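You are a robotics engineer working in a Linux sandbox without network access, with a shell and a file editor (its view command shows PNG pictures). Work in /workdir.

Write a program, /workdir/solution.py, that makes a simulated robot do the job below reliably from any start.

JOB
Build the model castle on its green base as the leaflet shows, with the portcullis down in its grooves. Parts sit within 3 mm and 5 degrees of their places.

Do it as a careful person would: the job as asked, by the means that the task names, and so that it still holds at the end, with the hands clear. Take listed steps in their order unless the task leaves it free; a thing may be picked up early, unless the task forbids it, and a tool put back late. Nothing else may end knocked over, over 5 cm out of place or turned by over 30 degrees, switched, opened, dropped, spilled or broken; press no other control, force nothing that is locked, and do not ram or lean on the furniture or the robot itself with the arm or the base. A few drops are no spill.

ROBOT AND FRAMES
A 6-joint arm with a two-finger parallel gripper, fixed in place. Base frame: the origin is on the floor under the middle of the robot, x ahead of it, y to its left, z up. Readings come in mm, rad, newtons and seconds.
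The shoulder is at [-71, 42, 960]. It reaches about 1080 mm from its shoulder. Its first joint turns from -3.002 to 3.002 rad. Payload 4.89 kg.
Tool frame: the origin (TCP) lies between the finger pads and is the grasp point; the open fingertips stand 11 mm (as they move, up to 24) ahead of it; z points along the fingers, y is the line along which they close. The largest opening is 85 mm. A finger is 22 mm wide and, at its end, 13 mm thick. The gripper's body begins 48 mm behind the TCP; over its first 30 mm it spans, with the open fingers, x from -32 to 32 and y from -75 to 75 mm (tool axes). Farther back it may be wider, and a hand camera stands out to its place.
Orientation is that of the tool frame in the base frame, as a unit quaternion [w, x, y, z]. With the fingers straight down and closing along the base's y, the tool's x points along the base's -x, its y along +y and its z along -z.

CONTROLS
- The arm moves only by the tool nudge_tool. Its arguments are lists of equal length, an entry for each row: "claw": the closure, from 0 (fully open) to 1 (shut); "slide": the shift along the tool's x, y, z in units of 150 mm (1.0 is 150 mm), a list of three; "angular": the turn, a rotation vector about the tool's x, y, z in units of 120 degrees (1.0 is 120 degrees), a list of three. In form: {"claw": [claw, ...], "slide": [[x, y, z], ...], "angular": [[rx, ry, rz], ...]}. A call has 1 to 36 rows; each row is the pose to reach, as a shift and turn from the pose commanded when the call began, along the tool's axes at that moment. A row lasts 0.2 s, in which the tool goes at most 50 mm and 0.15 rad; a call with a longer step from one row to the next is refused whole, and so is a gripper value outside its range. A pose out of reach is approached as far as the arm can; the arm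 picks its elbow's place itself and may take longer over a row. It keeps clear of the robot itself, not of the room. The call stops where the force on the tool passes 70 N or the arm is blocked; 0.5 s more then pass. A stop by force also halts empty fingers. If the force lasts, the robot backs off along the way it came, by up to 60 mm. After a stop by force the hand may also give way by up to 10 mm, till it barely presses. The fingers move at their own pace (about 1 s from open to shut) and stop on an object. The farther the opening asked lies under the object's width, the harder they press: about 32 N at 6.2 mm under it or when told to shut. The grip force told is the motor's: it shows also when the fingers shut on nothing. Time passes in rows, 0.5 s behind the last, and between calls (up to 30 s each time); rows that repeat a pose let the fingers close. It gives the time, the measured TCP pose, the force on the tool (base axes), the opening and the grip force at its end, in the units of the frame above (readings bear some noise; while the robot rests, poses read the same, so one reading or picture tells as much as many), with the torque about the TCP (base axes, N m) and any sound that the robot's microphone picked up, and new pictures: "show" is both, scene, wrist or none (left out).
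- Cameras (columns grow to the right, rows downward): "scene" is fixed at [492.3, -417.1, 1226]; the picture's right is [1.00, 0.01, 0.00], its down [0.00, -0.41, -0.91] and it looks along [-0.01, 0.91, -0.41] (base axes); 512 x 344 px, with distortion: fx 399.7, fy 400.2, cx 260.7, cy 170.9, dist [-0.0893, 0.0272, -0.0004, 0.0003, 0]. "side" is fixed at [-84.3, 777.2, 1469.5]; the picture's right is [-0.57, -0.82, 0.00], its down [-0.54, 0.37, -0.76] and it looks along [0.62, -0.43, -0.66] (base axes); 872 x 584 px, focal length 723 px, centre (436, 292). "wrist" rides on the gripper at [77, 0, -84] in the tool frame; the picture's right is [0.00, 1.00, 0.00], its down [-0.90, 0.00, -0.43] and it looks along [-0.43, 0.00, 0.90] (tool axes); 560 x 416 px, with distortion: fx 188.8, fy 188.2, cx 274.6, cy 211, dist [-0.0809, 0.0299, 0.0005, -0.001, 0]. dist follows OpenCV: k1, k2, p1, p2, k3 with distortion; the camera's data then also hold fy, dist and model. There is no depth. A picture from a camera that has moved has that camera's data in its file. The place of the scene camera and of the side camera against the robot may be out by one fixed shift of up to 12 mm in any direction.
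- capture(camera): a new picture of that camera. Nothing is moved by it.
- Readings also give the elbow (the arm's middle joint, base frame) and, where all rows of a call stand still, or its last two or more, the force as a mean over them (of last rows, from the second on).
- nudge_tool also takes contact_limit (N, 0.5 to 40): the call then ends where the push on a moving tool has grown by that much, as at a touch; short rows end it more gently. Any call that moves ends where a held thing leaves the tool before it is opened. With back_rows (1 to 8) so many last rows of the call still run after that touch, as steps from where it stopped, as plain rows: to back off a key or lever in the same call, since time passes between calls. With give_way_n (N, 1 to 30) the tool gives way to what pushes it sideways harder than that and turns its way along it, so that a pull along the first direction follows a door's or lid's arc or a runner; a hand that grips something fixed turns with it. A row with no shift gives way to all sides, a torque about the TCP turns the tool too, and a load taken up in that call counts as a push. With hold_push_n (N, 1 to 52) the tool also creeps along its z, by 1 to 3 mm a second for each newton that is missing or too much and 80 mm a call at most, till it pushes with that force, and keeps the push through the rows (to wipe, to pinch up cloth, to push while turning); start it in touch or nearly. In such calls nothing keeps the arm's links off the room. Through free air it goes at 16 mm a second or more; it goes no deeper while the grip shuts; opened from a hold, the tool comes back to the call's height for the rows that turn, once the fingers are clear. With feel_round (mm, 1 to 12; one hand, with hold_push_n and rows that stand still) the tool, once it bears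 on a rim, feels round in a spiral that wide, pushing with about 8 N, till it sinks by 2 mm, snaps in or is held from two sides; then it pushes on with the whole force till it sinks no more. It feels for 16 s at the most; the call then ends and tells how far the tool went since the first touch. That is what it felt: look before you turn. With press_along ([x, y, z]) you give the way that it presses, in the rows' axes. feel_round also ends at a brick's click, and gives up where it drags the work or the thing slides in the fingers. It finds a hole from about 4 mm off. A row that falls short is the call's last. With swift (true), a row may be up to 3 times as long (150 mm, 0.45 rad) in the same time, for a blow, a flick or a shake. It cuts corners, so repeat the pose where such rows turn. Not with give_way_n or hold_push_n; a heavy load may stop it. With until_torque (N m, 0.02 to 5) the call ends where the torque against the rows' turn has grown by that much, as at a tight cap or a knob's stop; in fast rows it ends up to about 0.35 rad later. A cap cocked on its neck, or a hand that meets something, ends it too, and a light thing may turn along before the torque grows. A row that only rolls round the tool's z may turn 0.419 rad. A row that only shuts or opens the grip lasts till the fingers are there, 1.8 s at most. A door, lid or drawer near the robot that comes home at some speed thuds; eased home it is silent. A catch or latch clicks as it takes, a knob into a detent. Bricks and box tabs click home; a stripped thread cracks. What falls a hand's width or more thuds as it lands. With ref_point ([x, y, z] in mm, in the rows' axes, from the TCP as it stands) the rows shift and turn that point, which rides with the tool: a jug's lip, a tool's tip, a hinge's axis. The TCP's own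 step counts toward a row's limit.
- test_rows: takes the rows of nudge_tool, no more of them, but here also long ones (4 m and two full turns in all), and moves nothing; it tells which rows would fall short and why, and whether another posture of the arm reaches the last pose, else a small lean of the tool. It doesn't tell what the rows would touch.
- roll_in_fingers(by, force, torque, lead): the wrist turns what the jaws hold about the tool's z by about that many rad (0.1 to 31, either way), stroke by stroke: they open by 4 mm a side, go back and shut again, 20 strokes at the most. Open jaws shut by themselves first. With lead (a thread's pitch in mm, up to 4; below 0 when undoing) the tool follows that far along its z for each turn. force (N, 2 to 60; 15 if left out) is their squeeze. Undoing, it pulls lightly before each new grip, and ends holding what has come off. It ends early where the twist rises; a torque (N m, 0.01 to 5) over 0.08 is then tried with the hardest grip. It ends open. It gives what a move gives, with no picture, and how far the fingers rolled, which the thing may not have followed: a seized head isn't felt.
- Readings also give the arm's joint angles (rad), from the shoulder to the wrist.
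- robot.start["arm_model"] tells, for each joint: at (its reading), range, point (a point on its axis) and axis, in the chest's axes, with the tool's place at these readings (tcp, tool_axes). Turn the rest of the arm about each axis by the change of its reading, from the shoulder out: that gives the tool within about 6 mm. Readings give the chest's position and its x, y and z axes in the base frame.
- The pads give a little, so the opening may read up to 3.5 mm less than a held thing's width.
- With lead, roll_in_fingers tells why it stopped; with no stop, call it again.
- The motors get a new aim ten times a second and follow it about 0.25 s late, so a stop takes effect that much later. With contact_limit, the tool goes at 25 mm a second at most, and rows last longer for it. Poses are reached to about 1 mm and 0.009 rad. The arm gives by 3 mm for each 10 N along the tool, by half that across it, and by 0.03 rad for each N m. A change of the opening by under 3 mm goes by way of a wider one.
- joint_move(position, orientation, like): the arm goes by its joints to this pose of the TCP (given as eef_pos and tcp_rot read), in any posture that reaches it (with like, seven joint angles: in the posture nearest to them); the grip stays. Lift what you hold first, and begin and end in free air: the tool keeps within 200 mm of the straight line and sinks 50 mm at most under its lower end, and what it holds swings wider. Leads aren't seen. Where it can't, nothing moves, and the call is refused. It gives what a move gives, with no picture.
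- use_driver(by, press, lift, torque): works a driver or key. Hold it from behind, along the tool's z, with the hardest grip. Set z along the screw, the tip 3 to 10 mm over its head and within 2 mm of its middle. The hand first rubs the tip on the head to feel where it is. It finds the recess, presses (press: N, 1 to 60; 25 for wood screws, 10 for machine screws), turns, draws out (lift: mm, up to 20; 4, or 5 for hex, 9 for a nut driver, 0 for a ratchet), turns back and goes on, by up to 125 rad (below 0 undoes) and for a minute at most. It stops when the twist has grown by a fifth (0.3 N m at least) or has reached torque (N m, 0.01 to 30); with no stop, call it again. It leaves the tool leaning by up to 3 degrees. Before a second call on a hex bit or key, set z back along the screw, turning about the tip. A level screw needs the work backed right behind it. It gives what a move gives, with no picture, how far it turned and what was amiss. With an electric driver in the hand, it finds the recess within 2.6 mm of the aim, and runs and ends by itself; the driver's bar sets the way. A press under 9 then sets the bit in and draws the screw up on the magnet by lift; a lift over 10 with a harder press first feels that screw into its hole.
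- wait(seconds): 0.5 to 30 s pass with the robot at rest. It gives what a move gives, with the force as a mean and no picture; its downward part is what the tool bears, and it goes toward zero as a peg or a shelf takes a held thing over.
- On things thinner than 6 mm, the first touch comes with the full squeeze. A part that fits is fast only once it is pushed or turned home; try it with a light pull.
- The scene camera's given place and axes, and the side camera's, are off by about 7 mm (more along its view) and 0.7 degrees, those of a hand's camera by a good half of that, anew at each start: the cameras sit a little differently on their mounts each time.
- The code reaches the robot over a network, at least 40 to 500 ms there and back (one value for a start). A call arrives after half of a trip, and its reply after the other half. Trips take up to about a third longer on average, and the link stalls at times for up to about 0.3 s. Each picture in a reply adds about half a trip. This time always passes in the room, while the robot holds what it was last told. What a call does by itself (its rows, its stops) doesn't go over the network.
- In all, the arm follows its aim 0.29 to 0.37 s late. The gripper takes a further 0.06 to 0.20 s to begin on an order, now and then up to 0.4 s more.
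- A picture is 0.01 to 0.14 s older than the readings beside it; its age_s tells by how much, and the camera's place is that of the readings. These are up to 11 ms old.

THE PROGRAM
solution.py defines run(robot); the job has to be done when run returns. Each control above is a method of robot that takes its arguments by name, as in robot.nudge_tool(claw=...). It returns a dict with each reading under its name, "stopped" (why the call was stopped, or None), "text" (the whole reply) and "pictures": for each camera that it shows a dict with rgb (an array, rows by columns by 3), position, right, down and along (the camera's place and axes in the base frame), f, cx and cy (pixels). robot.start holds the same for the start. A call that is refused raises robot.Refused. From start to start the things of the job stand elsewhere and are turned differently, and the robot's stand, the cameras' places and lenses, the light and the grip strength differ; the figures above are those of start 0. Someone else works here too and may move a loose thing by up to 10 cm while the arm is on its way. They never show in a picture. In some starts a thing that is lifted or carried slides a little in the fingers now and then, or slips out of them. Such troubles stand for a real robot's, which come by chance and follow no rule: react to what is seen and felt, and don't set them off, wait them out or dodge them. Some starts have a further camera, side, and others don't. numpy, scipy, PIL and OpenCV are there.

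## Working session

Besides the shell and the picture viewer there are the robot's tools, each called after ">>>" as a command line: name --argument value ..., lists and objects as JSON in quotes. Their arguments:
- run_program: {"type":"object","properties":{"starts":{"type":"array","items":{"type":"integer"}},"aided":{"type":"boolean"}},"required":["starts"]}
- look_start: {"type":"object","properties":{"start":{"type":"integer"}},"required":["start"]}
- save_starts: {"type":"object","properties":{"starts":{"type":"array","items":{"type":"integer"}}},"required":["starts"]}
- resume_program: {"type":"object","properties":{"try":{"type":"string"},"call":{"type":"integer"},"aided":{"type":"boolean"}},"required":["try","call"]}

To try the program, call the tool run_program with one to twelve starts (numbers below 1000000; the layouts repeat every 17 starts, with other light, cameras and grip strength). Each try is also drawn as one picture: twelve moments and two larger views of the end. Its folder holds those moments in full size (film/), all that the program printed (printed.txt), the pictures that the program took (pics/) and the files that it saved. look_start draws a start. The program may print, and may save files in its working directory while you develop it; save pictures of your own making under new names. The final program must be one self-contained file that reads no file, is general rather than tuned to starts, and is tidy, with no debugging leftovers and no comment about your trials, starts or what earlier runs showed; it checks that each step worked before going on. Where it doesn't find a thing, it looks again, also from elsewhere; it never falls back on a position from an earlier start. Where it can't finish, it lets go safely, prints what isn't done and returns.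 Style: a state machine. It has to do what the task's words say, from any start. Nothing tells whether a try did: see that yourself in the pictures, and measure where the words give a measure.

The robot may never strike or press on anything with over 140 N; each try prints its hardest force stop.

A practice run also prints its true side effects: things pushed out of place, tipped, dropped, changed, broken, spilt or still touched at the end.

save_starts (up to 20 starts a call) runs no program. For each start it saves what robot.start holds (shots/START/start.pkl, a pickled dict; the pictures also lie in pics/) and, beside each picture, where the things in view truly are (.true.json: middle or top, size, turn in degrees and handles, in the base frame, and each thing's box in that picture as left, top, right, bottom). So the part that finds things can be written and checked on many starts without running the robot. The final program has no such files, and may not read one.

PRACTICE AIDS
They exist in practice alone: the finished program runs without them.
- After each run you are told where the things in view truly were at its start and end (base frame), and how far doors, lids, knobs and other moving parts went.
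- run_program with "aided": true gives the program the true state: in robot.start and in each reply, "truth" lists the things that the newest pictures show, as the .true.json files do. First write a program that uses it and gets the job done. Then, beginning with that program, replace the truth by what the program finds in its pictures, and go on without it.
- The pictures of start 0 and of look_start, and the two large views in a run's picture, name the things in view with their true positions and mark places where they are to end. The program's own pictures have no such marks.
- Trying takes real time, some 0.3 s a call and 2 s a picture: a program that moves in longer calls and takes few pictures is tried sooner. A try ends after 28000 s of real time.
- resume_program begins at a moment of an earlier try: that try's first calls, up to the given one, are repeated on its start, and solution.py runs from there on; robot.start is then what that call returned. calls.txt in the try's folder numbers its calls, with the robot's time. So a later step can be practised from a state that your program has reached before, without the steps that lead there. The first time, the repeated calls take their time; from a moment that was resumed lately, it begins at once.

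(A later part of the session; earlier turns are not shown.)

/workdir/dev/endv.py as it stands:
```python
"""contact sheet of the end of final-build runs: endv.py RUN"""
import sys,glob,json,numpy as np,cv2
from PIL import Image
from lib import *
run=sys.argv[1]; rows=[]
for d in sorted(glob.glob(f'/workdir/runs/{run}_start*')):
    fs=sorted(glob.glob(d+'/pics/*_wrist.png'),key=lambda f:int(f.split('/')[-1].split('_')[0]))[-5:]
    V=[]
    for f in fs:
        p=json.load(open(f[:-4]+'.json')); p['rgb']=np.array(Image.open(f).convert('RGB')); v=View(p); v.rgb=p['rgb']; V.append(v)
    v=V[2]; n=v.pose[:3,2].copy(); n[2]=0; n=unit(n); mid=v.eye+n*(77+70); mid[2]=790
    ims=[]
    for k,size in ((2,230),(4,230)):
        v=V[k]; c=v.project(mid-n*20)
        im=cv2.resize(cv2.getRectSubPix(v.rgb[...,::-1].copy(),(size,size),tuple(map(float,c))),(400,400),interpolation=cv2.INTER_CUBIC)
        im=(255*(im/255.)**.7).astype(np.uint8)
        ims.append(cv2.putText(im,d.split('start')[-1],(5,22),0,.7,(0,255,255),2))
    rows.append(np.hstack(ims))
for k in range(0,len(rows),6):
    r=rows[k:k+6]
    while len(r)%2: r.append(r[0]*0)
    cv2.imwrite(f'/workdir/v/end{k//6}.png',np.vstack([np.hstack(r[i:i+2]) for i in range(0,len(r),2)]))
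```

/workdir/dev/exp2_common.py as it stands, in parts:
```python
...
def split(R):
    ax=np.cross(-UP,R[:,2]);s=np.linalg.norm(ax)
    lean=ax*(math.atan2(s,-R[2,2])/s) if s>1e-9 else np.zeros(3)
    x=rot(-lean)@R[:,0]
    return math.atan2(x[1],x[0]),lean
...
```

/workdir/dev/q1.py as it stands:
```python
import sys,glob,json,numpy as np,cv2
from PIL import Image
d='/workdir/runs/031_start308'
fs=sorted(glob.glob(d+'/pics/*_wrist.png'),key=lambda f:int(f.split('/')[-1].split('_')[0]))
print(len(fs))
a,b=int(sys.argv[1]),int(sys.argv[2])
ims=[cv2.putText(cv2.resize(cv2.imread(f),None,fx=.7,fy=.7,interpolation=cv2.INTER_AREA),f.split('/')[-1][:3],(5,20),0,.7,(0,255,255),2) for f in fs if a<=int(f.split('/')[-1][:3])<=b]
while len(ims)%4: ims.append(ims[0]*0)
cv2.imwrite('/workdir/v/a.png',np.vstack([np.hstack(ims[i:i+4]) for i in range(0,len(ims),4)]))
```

>>> run_program --starts '[308,312,313,314,315,316,317,318,319,320,321,322]' --aided false

```text
start 308: the program ran to its end; ended at 1467 s after 607 calls; force stops 0; side effects: none; picture: runs/033_start308/film.png
truly, at the start (base frame, mm): castle base middle [514.0, 302.0, 752.0], turned -44.0 degrees; tall tower drum middle [452.0, 638.0, 768.0], turned 44.0 degrees; tall tower drum middle [591.0, 582.0, 768.0], turned -123.0 degrees; tall tower drum middle [799.0, 382.0, 768.0], turned -91.0 degrees; tall tower drum middle [847.0, 288.0, 768.0], turned 31.0 degrees; short tower drum middle [357.0, 380.0, 757.0], turned -142.0 degrees; red cone roof middle [505.0, 593.0, 761.0], turned 141.0 degrees; round battlement middle [278.0, 453.0, 749.0], turned -167.0 degrees; short castle wall middle [339.0, 522.0, 761.0], turned -129.0 degrees; gate pier middle [543.0, 694.0, 767.0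], turned -170.0 degrees; short tower drum middle [639.0, 421.0, 757.0], turned 70.0 degrees; red cone roof middle [792.0, 225.0, 761.0], turned -121.0 degrees; round battlement middle [629.0, 168.0, 749.0], turned 84.0 degrees; short castle wall middle [654.0, 93.0, 761.0], turned 56.0 degrees; gate pier middle [961.0, 400.0, 767.0], turned 50.0 degrees; long castle wall middle [731.0, 476.0, 761.0], turned 129.0 degrees
truly, at the end (base frame, mm): castle base middle [514.0, 302.0, 752.0], turned -44.0 degrees; tall tower drum middle [411.0, 318.0, 786.0], turned 29.0 degrees; tall tower drum middle [494.0, 405.0, 786.0], turned -137.0 degrees; tall tower drum middle [616.0, 286.0, 786.0], turned -59.0 degrees; tall tower drum middle [533.0, 200.0, 786.0], turned 19.0 degrees; short tower drum middle [494.0, 405.0, 825.0], turned -112.0 degrees; red cone roof middle [494.0, 406.0, 857.0], turned 123.0 degrees; round battlement middle [411.0, 318.0, 817.0], turned 91.0 degrees; short castle wall middle [452.0, 361.0, 779.0], turned -134.0 degrees; gate pier middle [443.0, 287.0, 785.0], turned 136.0 degrees; short tower drum middle [616.0, 286.0, 825.0], turned 54.0 degrees; red cone roof middle [616.0, 287.0, 857.0], turned -105.0 degrees; round battlement middle [533.0, 201.0, 817.0], turned 46.0 degrees; short castle wall middle [575.0, 243.0, 779.0], turned 46.0 degrees; gate pier middle [501.0, 231.0, 785.0], turned -44.0 degrees; long castle wall middle [555.0, 346.0, 779.0], turned 136.0 degrees
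878 s: the battlement is not as it was seen.
939 s: the battlement is not as it was seen.
990 s: the battlement is not as it was seen.
The castle is built.

start 312: the program ran to its end; ended at 1332 s after 551 calls; force stops 0; side effects: none; picture: runs/033_start312/film.png
truly, at the start (base frame, mm): castle base middle [430.0, 388.0, 752.0], turned -39.0 degrees; tall tower drum middle [444.0, 696.0, 768.0], turned -91.0 degrees; tall tower drum middle [345.0, 691.0, 768.0], turned -137.0 degrees; tall tower drum middle [829.0, 394.0, 768.0], turned -49.0 degrees; tall tower drum middle [752.0, 431.0, 768.0], turned 142.0 degrees; short tower drum middle [408.0, 781.0, 757.0], turned -145.0 degrees; red cone roof middle [394.0, 631.0, 761.0], turned -43.0 degrees; round battlement middle [259.0, 470.0, 749.0], turned 174.0 degrees; short castle wall middle [278.0, 585.0, 761.0], turned -136.0 degrees; gate pier middle [632.0, 552.0, 767.0], turned 125.0 degrees; short tower drum middle [627.0, 295.0, 757.0], turned 130.0 degrees; red cone roof middle [704.0, 333.0, 761.0], turned -176.0 degrees; round battlement middle [568.0, 159.0, 749.0], turned 169.0 degrees; short castle wall middle [605.0, 246.0, 761.0], turned 142.0 degrees; gate pier middle [525.0, 233.0, 767.0], turned 34.0 degrees; long castle wall middle [525.0, 615.0, 761.0], turned -37.0 degrees
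truly, at the end (base frame, mm): castle base middle [430.0, 388.0, 752.0], turned -39.0 degrees; tall tower drum middle [326.0, 395.0, 786.0], turned -137.0 degrees; tall tower drum middle [403.0, 488.0, 786.0], turned -124.0 degrees; tall tower drum middle [457.0, 287.0, 786.0], turned -50.0 degrees; tall tower drum middle [534.0, 380.0, 786.0], turned 113.0 degrees; short tower drum middle [403.0, 488.0, 825.0], turned -173.0 degrees; red cone roof middle [403.0, 487.0, 857.0], turned -56.0 degrees; round battlement middle [326.0, 395.0, 817.0], turned 51.0 degrees; short castle wall middle [364.0, 442.0, 779.0], turned -130.0 degrees; gate pier middle [423.0, 316.0, 785.0], turned -40.0 degrees; short tower drum middle [534.0, 380.0, 825.0], turned 128.0 degrees; red cone roof middle [534.0, 380.0, 857.0], turned -175.0 degrees; round battlement middle [457.0, 287.0, 817.0], turned 141.0 degrees; short castle wall middle [496.0, 334.0, 779.0], turned -129.0 degrees; gate pier middle [361.0, 367.0, 785.0], turned 141.0 degrees; long castle wall middle [469.0, 434.0, 779.0], turned -40.0 degrees
The castle is built.

start 313: the program ran to its end; ended at 1586 s after 667 calls; force stops 0; side effects: none; picture: runs/033_start313/film.png
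truly, at the start (base frame, mm): castle base middle [590.0, 393.0, 752.0], turned -45.0 degrees; tall tower drum middle [639.0, 674.0, 768.0], turned 35.0 degrees; tall tower drum middle [462.0, 621.0, 768.0], turned -171.0 degrees; tall tower drum middle [870.0, 461.0, 768.0], turned -171.0 degrees; tall tower drum middle [929.0, 390.0, 768.0], turned -5.0 degrees; short tower drum middle [507.0, 760.0, 757.0], turned 102.0 degrees; red cone roof middle [575.0, 617.0, 761.0], turned -173.0 degrees; round battlement middle [416.0, 461.0, 749.0], turned -36.0 degrees; short castle wall middle [413.0, 582.0, 761.0], turned 146.0 degrees; gate pier middle [499.0, 556.0, 767.0], turned -178.0 degrees; short tower drum middle [874.0, 342.0, 757.0], turned -39.0 degrees; red cone roof middle [810.0, 364.0, 761.0], turned -45.0 degrees; round battlement middle [747.0, 183.0, 749.0], turned -25.0 degrees; short castle wall middle [823.0, 244.0, 761.0], turned -7.0 degrees; gate pier middle [760.0, 339.0, 767.0], turned -25.0 degrees; long castle wall middle [770.0, 547.0, 761.0], turned 153.0 degrees
truly, at the end (base frame, mm): castle base middle [590.0, 393.0, 752.0], turned -45.0 degrees; tall tower drum middle [488.0, 411.0, 786.0], turned 21.0 degrees; tall tower drum middle [573.0, 496.0, 786.0], turned 174.0 degrees; tall tower drum middle [693.0, 375.0, 786.0], turned 171.0 degrees; tall tower drum middle [608.0, 290.0, 786.0], turned -5.0 degrees; short tower drum middle [573.0, 496.0, 825.0], turned 72.0 degrees; red cone roof middle [573.0, 496.0, 857.0], turned 168.0 degrees; round battlement middle [488.0, 410.0, 817.0], turned -45.0 degrees; short castle wall middle [530.0, 453.0, 779.0], turned -135.0 degrees; gate pier middle [520.0, 379.0, 785.0], turned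 135.0 degrees; short tower drum middle [693.0, 375.0, 825.0], turned -37.0 degrees; red cone roof middle [693.0, 375.0, 857.0], turned -89.0 degrees; round battlement middle [608.0, 290.0, 817.0], turned -90.0 degrees; short castle wall middle [651.0, 332.0, 779.0], turned 45.0 degrees; gate pier middle [577.0, 322.0, 785.0], turned -45.0 degrees; long castle wall middle [633.0, 435.0, 779.0], turned 136.0 degrees
668 s: the gate pier has slid in the fingers.
1130 s: the short drum has slid in the fingers.
1138 s: the short drum has slid in the fingers.
The castle is built.

start 314: the program ran to its end; ended at 1311 s after 562 calls; force stops 0; side effects: none; picture: runs/033_start314/film.png
truly, at the start (base frame, mm): castle base middle [554.0, 425.0, 752.0], turned -50.0 degrees; tall tower drum middle [494.0, 691.0, 768.0], turned 132.0 degrees; tall tower drum middle [532.0, 743.0, 768.0], turned -161.0 degrees; tall tower drum middle [802.0, 498.0, 768.0], turned 129.0 degrees; tall tower drum middle [890.0, 437.0, 768.0], turned 58.0 degrees; short tower drum middle [429.0, 847.0, 757.0], turned 128.0 degrees; red cone roof middle [590.0, 706.0, 761.0], turned -144.0 degrees; round battlement middle [370.0, 592.0, 749.0], turned 34.0 degrees; short castle wall middle [399.0, 652.0, 761.0], turned -39.0 degrees; gate pier middle [364.0, 514.0, 767.0], turned 43.0 degrees; short tower drum middle [831.0, 325.0, 757.0], turned -127.0 degrees; red cone roof middle [743.0, 362.0, 761.0], turned -138.0 degrees; round battlement middle [718.0, 229.0, 749.0], turned -16.0 degrees; short castle wall middle [786.0, 287.0, 761.0], turned 125.0 degrees; gate pier middle [767.0, 553.0, 767.0], turned -172.0 degrees; long castle wall middle [689.0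, 634.0, 761.0], turned -49.0 degrees
truly, at the end (base frame, mm): castle base middle [554.0, 425.0, 752.0], turned -50.0 degrees; tall tower drum middle [546.0, 529.0, 786.0], turned 118.0 degrees; tall tower drum middle [454.0, 452.0, 786.0], turned -175.0 degrees; tall tower drum middle [655.0, 398.0, 786.0], turned 172.0 degrees; tall tower drum middle [563.0, 321.0, 786.0], turned 57.0 degrees; short tower drum middle [655.0, 398.0, 825.0], turned 100.0 degrees; red cone roof middle [546.0, 530.0, 857.0], turned -141.0 degrees; round battlement middle [454.0, 452.0, 817.0], turned -50.0 degrees; short castle wall middle [499.0, 490.0, 779.0], turned -140.0 degrees; gate pier middle [482.0, 417.0, 785.0], turned 128.0 degrees; short tower drum middle [546.0, 529.0, 825.0], turned -96.0 degrees; red cone roof middle [655.0, 398.0, 857.0], turned -140.0 degrees; round battlement middle [563.0, 321.0, 817.0], turned -2.0 degrees; short castle wall middle [608.0, 360.0, 779.0], turned -140.0 degrees; gate pier middle [534.0, 355.0, 785.0], turned -49.0 degrees; long castle wall middle [601.0, 463.0, 779.0], turned 130.0 degrees
The castle is built.

start 315: the program ran to its end; ended at 1640 s after 655 calls; force stops 0; side effects: none; picture: runs/033_start315/film.png
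truly, at the start (base frame, mm): castle base middle [432.0, 396.0, 752.0], turned -42.0 degrees; tall tower drum middle [324.0, 749.0, 768.0], turned 136.0 degrees; tall tower drum middle [493.0, 687.0, 768.0], turned -12.0 degrees; tall tower drum middle [728.0, 416.0, 768.0], turned -45.0 degrees; tall tower drum middle [783.0, 358.0, 768.0], turned 106.0 degrees; short tower drum middle [361.0, 677.0, 757.0], turned 146.0 degrees; red cone roof middle [465.0, 601.0, 761.0], turned 120.0 degrees; round battlement middle [235.0, 467.0, 749.0], turned 13.0 degrees; short castle wall middle [302.0, 609.0, 761.0], turned 51.0 degrees; gate pier middle [345.0, 563.0, 767.0], turned -37.0 degrees; short tower drum middle [608.0, 270.0, 757.0], turned 95.0 degrees; red cone roof middle [689.0, 341.0, 761.0], turned 20.0 degrees; round battlement middle [575.0, 149.0, 749.0], turned 39.0 degrees; short castle wall middle [524.0, 226.0, 761.0], turned -29.0 degrees; gate pier middle [465.0, 203.0, 767.0], turned -54.0 degrees; long castle wall middle [617.0, 574.0, 761.0], turned -41.0 degrees
truly, at the end (base frame, mm): castle base middle [432.0, 396.0, 752.0], turned -42.0 degrees; tall tower drum middle [328.0, 409.0, 786.0], turned 179.0 degrees; tall tower drum middle [409.0, 497.0, 786.0], turned -12.0 degrees; tall tower drum middle [535.0, 383.0, 786.0], turned -60.0 degrees; tall tower drum middle [454.0, 294.0, 786.0], turned 101.0 degrees; short tower drum middle [410.0, 497.0, 825.0], turned 163.0 degrees; red cone roof middle [410.0, 497.0, 857.0], turned 106.0 degrees; round battlement middle [328.0, 409.0, 817.0], turned -42.0 degrees; short castle wall middle [369.0, 453.0, 779.0], turned 48.0 degrees; gate pier middle [362.0, 378.0, 785.0], turned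 138.0 degrees; short tower drum middle [535.0, 383.0, 825.0], turned 110.0 degrees; red cone roof middle [535.0, 383.0, 857.0], turned 33.0 degrees; round battlement middle [454.0, 294.0, 817.0], turned 2.0 degrees; short castle wall middle [494.0, 338.0, 779.0], turned 48.0 degrees; gate pier middle [421.0, 324.0, 785.0], turned -43.0 degrees; long castle wall middle [472.0, 440.0, 779.0], turned -42.0 degrees
340 s: the tall drum has slid in the fingers.
353 s: the tall drum has slid in the fingers.
704 s: the short wall has slid in the fingers.
713 s: the short wall has slid in the fingers.
840 s: the cone roof is gone from its place.
The castle is built.

start 316: the program ran to its end; ended at 1247 s after 561 calls; force stops 0; side effects: none; picture: runs/033_start316/film.png
truly, at the start (base frame, mm): castle base middle [555.0, 357.0, 752.0], turned -45.0 degrees; tall tower drum middle [643.0, 503.0, 768.0], turned 106.0 degrees; tall tower drum middle [547.0, 593.0, 768.0], turned -67.0 degrees; tall tower drum middle [837.0, 351.0, 768.0], turned -125.0 degrees; tall tower drum middle [799.0, 441.0, 768.0], turned 67.0 degrees; short tower drum middle [477.0, 656.0, 757.0], turned -169.0 degrees; red cone roof middle [412.0, 599.0, 761.0], turned -154.0 degrees; round battlement middle [339.0, 466.0, 749.0], turned 121.0 degrees; short castle wall middle [447.0, 735.0, 761.0], turned 176.0 degrees; gate pier middle [389.0, 420.0, 767.0], turned -48.0 degrees; short tower drum middle [856.0, 262.0, 757.0], turned 16.0 degrees; red cone roof middle [724.0, 303.0, 761.0], turned -132.0 degrees; round battlement middle [632.0, 132.0, 749.0], turned 11.0 degrees; short castle wall middle [697.0, 188.0, 761.0], turned -171.0 degrees; gate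 pier middle [781.0, 230.0, 767.0], turned -57.0 degrees; long castle wall middle [708.0, 530.0, 761.0], turned 122.0 degrees
truly, at the end (base frame, mm): castle base middle [555.0, 357.0, 752.0], turned -45.0 degrees; tall tower drum middle [537.0, 460.0, 786.0], turned 123.0 degrees; tall tower drum middle [452.0, 375.0, 786.0], turned -83.0 degrees; tall tower drum middle [573.0, 255.0, 786.0], turned -139.0 degrees; tall tower drum middle [658.0, 339.0, 786.0], turned 55.0 degrees; short tower drum middle [537.0, 460.0, 825.0], turned 177.0 degrees; red cone roof middle [537.0, 460.0, 857.0], turned 119.0 degrees; round battlement middle [453.0, 374.0, 817.0], turned 0.0 degrees; short castle wall middle [615.0, 297.0, 779.0], turned -135.0 degrees; gate pier middle [541.0, 287.0, 785.0], turned -45.0 degrees; short tower drum middle [657.0, 339.0, 825.0], turned 18.0 degrees; red cone roof middle [657.0, 339.0, 857.0], turned -45.0 degrees; round battlement middle [573.0, 255.0, 817.0], turned 0.0 degrees; short castle wall middle [495.0, 417.0, 779.0], turned -135.0 degrees; gate pier middle [484.0, 343.0, 785.0], turned 135.0 degrees; long castle wall middle [598.0, 399.0, 779.0], turned 135.0 degrees
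254 s: the tall drum is gone from its place.
The castle is built.

start 317: the program ran to its end; ended at 1364 s after 562 calls; force stops 0; side effects: none; picture: runs/033_start317/film.png
truly, at the start (base frame, mm): castle base middle [484.0, 286.0, 752.0], turned -45.0 degrees; tall tower drum middle [373.0, 633.0, 768.0], turned -155.0 degrees; tall tower drum middle [500.0, 599.0, 768.0], turned 4.0 degrees; tall tower drum middle [888.0, 290.0, 768.0], turned -58.0 degrees; tall tower drum middle [796.0, 257.0, 768.0], turned -64.0 degrees; short tower drum middle [315.0, 354.0, 757.0], turned -125.0 degrees; red cone roof middle [553.0, 546.0, 761.0], turned -89.0 degrees; round battlement middle [250.0, 402.0, 749.0], turned 52.0 degrees; short castle wall middle [308.0, 506.0, 761.0], turned 60.0 degrees; gate pier middle [618.0, 432.0, 767.0], turned 32.0 degrees; short tower drum middle [766.0, 174.0, 757.0], turned -25.0 degrees; red cone roof middle [704.0, 242.0, 761.0], turned -24.0 degrees; round battlement middle [604.0, 45.0, 749.0], turned -36.0 degrees; short castle wall middle [673.0, 137.0, 761.0], turned 0.0 degrees; gate pier middle [574.0, 385.0, 767.0], turned 101.0 degrees; long castle wall middle [731.0, 405.0, 761.0], turned 130.0 degrees
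truly, at the end (base frame, mm): castle base middle [484.0, 286.0, 752.0], turned -45.0 degrees; tall tower drum middle [381.0, 304.0, 786.0], turned 176.0 degrees; tall tower drum middle [466.0, 389.0, 786.0], turned 5.0 degrees; tall tower drum middle [502.0, 184.0, 786.0], turned -72.0 degrees; tall tower drum middle [587.0, 268.0, 786.0], turned -65.0 degrees; short tower drum middle [466.0, 389.0, 825.0], turned -94.0 degrees; red cone roof middle [466.0, 389.0, 857.0], turned -105.0 degrees; round battlement middle [382.0, 304.0, 817.0], turned 0.0 degrees; short castle wall middle [424.0, 346.0, 779.0], turned 45.0 degrees; gate pier middle [413.0, 272.0, 785.0], turned 135.0 degrees; short tower drum middle [587.0, 268.0, 825.0], turned -11.0 degrees; red cone roof middle [587.0, 268.0, 857.0], turned -26.0 degrees; round battlement middle [502.0, 184.0, 817.0], turned -89.0 degrees; short castle wall middle [544.0, 226.0, 779.0], turned 45.0 degrees; gate pier middle [470.0, 216.0, 785.0], turned -45.0 degrees; long castle wall middle [526.0, 329.0, 779.0], turned 135.0 degrees
The castle is built.

start 318: the program ran to its end; ended at 1259 s after 574 calls; force stops 0; side effects: none; picture: runs/033_start318/film.png
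truly, at the start (base frame, mm): castle base middle [512.0, 471.0, 752.0], turned -45.0 degrees; tall tower drum middle [453.0, 854.0, 768.0], turned 142.0 degrees; tall tower drum middle [417.0, 793.0, 768.0], turned 118.0 degrees; tall tower drum middle [715.0, 410.0, 768.0], turned -50.0 degrees; tall tower drum middle [853.0, 461.0, 768.0], turned 5.0 degrees; short tower drum middle [500.0, 715.0, 757.0], turned -173.0 degrees; red cone roof middle [558.0, 632.0, 761.0], turned 88.0 degrees; round battlement middle [448.0, 661.0, 749.0], turned 47.0 degrees; short castle wall middle [315.0, 639.0, 761.0], turned 77.0 degrees; gate pier middle [524.0, 829.0, 767.0], turned -121.0 degrees; short tower drum middle [770.0, 321.0, 757.0], turned -58.0 degrees; red cone roof middle [782.0, 542.0, 761.0], turned 134.0 degrees; round battlement middle [692.0, 267.0, 749.0], turned 114.0 degrees; short castle wall middle [615.0, 320.0, 761.0], turned -38.0 degrees; gate pier middle [569.0, 275.0, 767.0], turned -12.0 degrees; long castle wall middle [608.0, 713.0, 761.0], turned 118.0 degrees
truly, at the end (base frame, mm): castle base middle [512.0, 471.0, 752.0], turned -45.0 degrees; tall tower drum middle [530.0, 369.0, 786.0], turned 156.0 degrees; tall tower drum middle [494.0, 574.0, 786.0], turned 101.0 degrees; tall tower drum middle [614.0, 454.0, 786.0], turned -50.0 degrees; tall tower drum middle [409.0, 489.0, 786.0], turned 52.0 degrees; short tower drum middle [494.0, 574.0, 825.0], turned -173.0 degrees; red cone roof middle [494.0, 574.0, 857.0], turned 135.0 degrees; round battlement middle [409.0, 489.0, 817.0], turned -45.0 degrees; short castle wall middle [451.0, 532.0, 779.0], turned 45.0 degrees; gate pier middle [498.0, 401.0, 785.0], turned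 -46.0 degrees; short tower drum middle [614.0, 454.0, 825.0], turned -43.0 degrees; red cone roof middle [614.0, 455.0, 857.0], turned 135.0 degrees; round battlement middle [530.0, 369.0, 817.0], turned 179.0 degrees; short castle wall middle [572.0, 411.0, 779.0], turned -135.0 degrees; gate pier middle [441.0, 458.0, 785.0], turned 135.0 degrees; long castle wall middle [555.0, 514.0, 779.0], turned -45.0 degrees
The castle is built.

start 319: the program ran to its end; ended at 1295 s after 591 calls; force stops 0; side effects: none; picture: runs/033_start319/film.png
truly, at the start (base frame, mm): castle base middle [540.0, 66.0, 752.0], turned -94.0 degrees; tall tower drum middle [701.0, 388.0, 768.0], turned 166.0 degrees; tall tower drum middle [748.0, 308.0, 768.0], turned -115.0 degrees; tall tower drum middle [884.0, -214.0, 768.0], turned 14.0 degrees; tall tower drum middle [656.0, -134.0, 768.0], turned -117.0 degrees; short tower drum middle [661.0, 314.0, 757.0], turned 10.0 degrees; red cone roof middle [630.0, 251.0, 761.0], turned -92.0 degrees; round battlement middle [456.0, 284.0, 749.0], turned 60.0 degrees; short castle wall middle [543.0, 301.0, 761.0], turned -175.0 degrees; gate pier middle [777.0, 427.0, 767.0], turned 144.0 degrees; short tower drum middle [568.0, -221.0, 757.0], turned 35.0 degrees; red cone roof middle [552.0, -150.0, 761.0], turned 145.0 degrees; round battlement middle [467.0, -94.0, 749.0], turned -1.0 degrees; short castle wall middle [557.0, -87.0, 761.0], turned -12.0 degrees; gate pier middle [645.0, -200.0, 767.0], turned -179.0 degrees; long castle wall middle [773.0, 165.0, 761.0], turned -86.0 degrees
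truly, at the end (base frame, mm): castle base middle [540.0, 66.0, 752.0], turned -94.0 degrees; tall tower drum middle [486.0, 155.0, 786.0], turned 166.0 degrees; tall tower drum middle [605.0, 146.0, 786.0], turned -127.0 degrees; tall tower drum middle [474.0, -15.0, 786.0], turned 15.0 degrees; tall tower drum middle [594.0, -23.0, 786.0], turned -87.0 degrees; short tower drum middle [605.0, 146.0, 825.0], turned -35.0 degrees; red cone roof middle [605.0, 146.0, 857.0], turned -108.0 degrees; round battlement middle [486.0, 155.0, 817.0], turned 86.0 degrees; short castle wall middle [545.0, 151.0, 779.0], turned 177.0 degrees; gate pier middle [477.0, 30.0, 785.0], turned -94.0 degrees; short tower drum middle [593.0, -23.0, 825.0], turned 49.0 degrees; red cone roof middle [593.0, -23.0, 857.0], turned 161.0 degrees; round battlement middle [475.0, -15.0, 817.0], turned 41.0 degrees; short castle wall middle [534.0, -19.0, 779.0], turned -4.0 degrees; gate pier middle [483.0, 110.0, 785.0], turned 86.0 degrees; long castle wall middle [600.0, 62.0, 779.0], turned -94.0 degrees
958 s: the short drum is not as it was seen.
The castle is built.

start 320: the program ran to its end; ended at 1420 s after 674 calls; force stops 0; side effects: none; picture: runs/033_start320/film.png
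truly, at the start (base frame, mm): castle base middle [489.0, 437.0, 752.0], turned -43.0 degrees; tall tower drum middle [496.0, 737.0, 768.0], turned -161.0 degrees; tall tower drum middle [308.0, 488.0, 768.0], turned -3.0 degrees; tall tower drum middle [922.0, 492.0, 768.0], turned -82.0 degrees; tall tower drum middle [817.0, 408.0, 768.0], turned -156.0 degrees; short tower drum middle [487.0, 645.0, 757.0], turned 100.0 degrees; red cone roof middle [363.0, 821.0, 761.0], turned -24.0 degrees; round battlement middle [243.0, 537.0, 749.0], turned 167.0 degrees; short castle wall middle [313.0, 613.0, 761.0], turned 24.0 degrees; gate pier middle [393.0, 725.0, 767.0], turned -139.0 degrees; short tower drum middle [652.0, 350.0, 757.0], turned 24.0 degrees; red cone roof middle [714.0, 401.0, 761.0], turned -105.0 degrees; round battlement middle [554.0, 269.0, 749.0], turned -95.0 degrees; short castle wall middle [655.0, 203.0, 761.0], turned 76.0 degrees; gate pier middle [660.0, 485.0, 767.0], turned -31.0 degrees; long castle wall middle [608.0, 640.0, 761.0], turned -48.0 degrees
truly, at the end (base frame, mm): castle base middle [489.0, 437.0, 752.0], turned -43.0 degrees; tall tower drum middle [386.0, 452.0, 786.0], turned -161.0 degrees; tall tower drum middle [469.0, 540.0, 786.0], turned -3.0 degrees; tall tower drum middle [509.0, 335.0, 786.0], turned -141.0 degrees; tall tower drum middle [593.0, 423.0, 786.0], turned -141.0 degrees; short tower drum middle [469.0, 540.0, 825.0], turned 100.0 degrees; red cone roof middle [593.0, 423.0, 857.0], turned -56.0 degrees; round battlement middle [386.0, 452.0, 817.0], turned 2.0 degrees; short castle wall middle [427.0, 495.0, 779.0], turned 47.0 degrees; gate pier middle [477.0, 367.0, 785.0], turned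 -43.0 degrees; short tower drum middle [593.0, 423.0, 825.0], turned 38.0 degrees; red cone roof middle [469.0, 539.0, 857.0], turned -74.0 degrees; round battlement middle [510.0, 336.0, 817.0], turned -133.0 degrees; short castle wall middle [551.0, 379.0, 779.0], turned 47.0 degrees; gate pier middle [419.0, 421.0, 785.0], turned 137.0 degrees; long castle wall middle [531.0, 481.0, 779.0], turned -43.0 degrees
720 s: the gate pier has slid in the fingers.
The castle is built.

start 321: the program ran to its end; ended at 1246 s after 548 calls; force stops 0; side effects: none; picture: runs/033_start321/film.png
truly, at the start (base frame, mm): castle base middle [414.0, 428.0, 752.0], turned -45.0 degrees; tall tower drum middle [367.0, 775.0, 768.0], turned 125.0 degrees; tall tower drum middle [326.0, 602.0, 768.0], turned -48.0 degrees; tall tower drum middle [523.0, 313.0, 768.0], turned -148.0 degrees; tall tower drum middle [685.0, 366.0, 768.0], turned 163.0 degrees; short tower drum middle [294.0, 849.0, 757.0], turned -40.0 degrees; red cone roof middle [399.0, 644.0, 761.0], turned 149.0 degrees; round battlement middle [194.0, 569.0, 749.0], turned -138.0 degrees; short castle wall middle [249.0, 635.0, 761.0], turned 29.0 degrees; gate pier middle [223.0, 512.0, 767.0], turned 28.0 degrees; short tower drum middle [620.0, 417.0, 757.0], turned -88.0 degrees; red cone roof middle [588.0, 355.0, 761.0], turned -138.0 degrees; round battlement middle [533.0, 183.0, 749.0], turned 21.0 degrees; short castle wall middle [617.0, 257.0, 761.0], turned 26.0 degrees; gate pier middle [829.0, 469.0, 767.0], turned 105.0 degrees; long castle wall middle [670.0, 475.0, 761.0], turned -56.0 degrees
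truly, at the end (base frame, mm): castle base middle [414.0, 428.0, 752.0], turned -45.0 degrees; tall tower drum middle [311.0, 445.0, 786.0], turned 110.0 degrees; tall tower drum middle [395.0, 531.0, 786.0], turned -63.0 degrees; tall tower drum middle [516.0, 410.0, 786.0], turned -131.0 degrees; tall tower drum middle [431.0, 325.0, 786.0], turned -149.0 degrees; short tower drum middle [515.0, 410.0, 825.0], turned -70.0 degrees; red cone roof middle [396.0, 530.0, 857.0], turned 136.0 degrees; round battlement middle [311.0, 445.0, 817.0], turned 0.0 degrees; short castle wall middle [353.0, 488.0, 779.0], turned 45.0 degrees; gate pier middle [343.0, 414.0, 785.0], turned 135.0 degrees; short tower drum middle [396.0, 530.0, 825.0], turned -71.0 degrees; red cone roof middle [515.0, 410.0, 857.0], turned -122.0 degrees; round battlement middle [431.0, 326.0, 817.0], turned -45.0 degrees; short castle wall middle [474.0, 367.0, 779.0], turned 45.0 degrees; gate pier middle [399.0, 358.0, 785.0], turned -44.0 degrees; long castle wall middle [456.0, 471.0, 779.0], turned -45.0 degrees
The castle is built.

start 322: the program ran to its end; ended at 1392 s after 594 calls; force stops 0; side effects: none; picture: runs/033_start322/film.png
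truly, at the start (base frame, mm): castle base middle [473.0, 493.0, 752.0], turned -47.0 degrees; tall tower drum middle [250.0, 616.0, 768.0], turned 53.0 degrees; tall tower drum middle [403.0, 796.0, 768.0], turned 114.0 degrees; tall tower drum middle [738.0, 563.0, 768.0], turned 14.0 degrees; tall tower drum middle [849.0, 491.0, 768.0], turned -63.0 degrees; short tower drum middle [536.0, 792.0, 757.0], turned -150.0 degrees; red cone roof middle [407.0, 664.0, 761.0], turned 147.0 degrees; round battlement middle [468.0, 731.0, 749.0], turned -115.0 degrees; short castle wall middle [370.0, 708.0, 761.0], turned -146.0 degrees; gate pier middle [314.0, 576.0, 767.0], turned 148.0 degrees; short tower drum middle [781.0, 394.0, 757.0], turned 9.0 degrees; red cone roof middle [702.0, 426.0, 761.0], turned 83.0 degrees; round battlement middle [593.0, 249.0, 749.0], turned -13.0 degrees; short castle wall middle [676.0, 313.0, 761.0], turned 33.0 degrees; gate pier middle [549.0, 330.0, 767.0], turned 68.0 degrees; long castle wall middle [594.0, 695.0, 761.0], turned 117.0 degrees
truly, at the end (base frame, mm): castle base middle [473.0, 493.0, 752.0], turned -47.0 degrees; tall tower drum middle [371.0, 514.0, 786.0], turned -10.0 degrees; tall tower drum middle [459.0, 596.0, 786.0], turned 99.0 degrees; tall tower drum middle [575.0, 472.0, 786.0], turned -18.0 degrees; tall tower drum middle [487.0, 390.0, 786.0], turned -18.0 degrees; short tower drum middle [458.0, 596.0, 825.0], turned -165.0 degrees; red cone roof middle [458.0, 596.0, 857.0], turned 102.0 degrees; round battlement middle [371.0, 514.0, 817.0], turned -47.0 degrees; short castle wall middle [415.0, 555.0, 779.0], turned -137.0 degrees; gate pier middle [456.0, 423.0, 785.0], turned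 -47.0 degrees; short tower drum middle [575.0, 472.0, 825.0], turned 25.0 degrees; red cone roof middle [575.0, 472.0, 857.0], turned 84.0 degrees; round battlement middle [487.0, 390.0, 817.0], turned -92.0 degrees; short castle wall middle [531.0, 431.0, 779.0], turned 43.0 degrees; gate pier middle [402.0, 482.0, 785.0], turned 133.0 degrees; long castle wall middle [517.0, 534.0, 779.0], turned -46.0 degrees
The castle is built.
```

```bash
cd /workdir/dev; python3 endv.py 033; cat > q10.py <<'EOF'
import glob,re
d='/workdir/runs/033_start308'
calls=[l.split() for l in open(d+'/calls.txt')]
print([ (c[0],c[1]) for c in calls if 855<float(c[1])<1060][::1])
print(sorted(int(f.split('/')[-1].split('_')[0]) for f in glob.glob(d+'/pics/*_wrist.png'))[115:190])
EOF
python3 q10.py; sed -i 's#031_start308#033_start308#' q1.py; python3 q1.py 405 490
```

```text
[('362', '855.2'), ('363', '856.6'), ('364', '858.6'), ('365', '868.4'), ('366', '869.5'), ('367', '872.2'), ('368', '873.2'), ('369', '874.6'), ('370', '876.0'), ('371', '877.7'), ('372', '879.3'), ('373', '884.7'), ('374', '887.8'), ('375', '890.8'), ('376', '893.8'), ('377', '896.5'), ('378', '929.9'), ('379', '931.0'), ('380', '933.7'), ('381', '934.7'), ('382', '936.0'), ('383', '937.4'), ('384', '939.1'), ('385', '940.5'), ('386', '945.8'), ('387', '948.8'), ('388', '951.8'), ('389', '954.6'), ('390', '957.2'), ('391', '990.3'), ('392', '992.0'), ('393', '997.2'), ('394', '1000.2'), ('395', '1003.2'), ('396', '1006.2'), ('397', '1008.9'), ('398', '1035.0'), ('399', '1036.0'), ('400', '1038.7'), ('401', '1039.7'), ('402', '1041.0'), ('403', '1042.4'), ('404', '1043.5'), ('405', '1044.4'), ('406', '1045.4'), ('407', '1046.3'), ('408', '1047.3'), ('409', '1048.2'), ('410', '1050.0'), ('411', '1051.3'), ('412', '1053.4'),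 ('413', '1055.0')]
[343, 346, 353, 354, 355, 359, 364, 365, 367, 372, 381, 382, 383, 388, 391, 392, 395, 398, 405, 406, 407, 413, 416, 417, 418, 419, 420, 421, 427, 430, 431, 432, 433, 434, 435, 438, 439, 440, 441, 442, 443, 448, 457, 458, 460, 464, 470, 471, 472, 477, 483, 484, 486, 489, 500, 501, 502, 507, 511, 512, 514, 518, 525, 526, 527, 532, 536, 537, 539, 542, 549, 550, 552, 556, 559]
224
```

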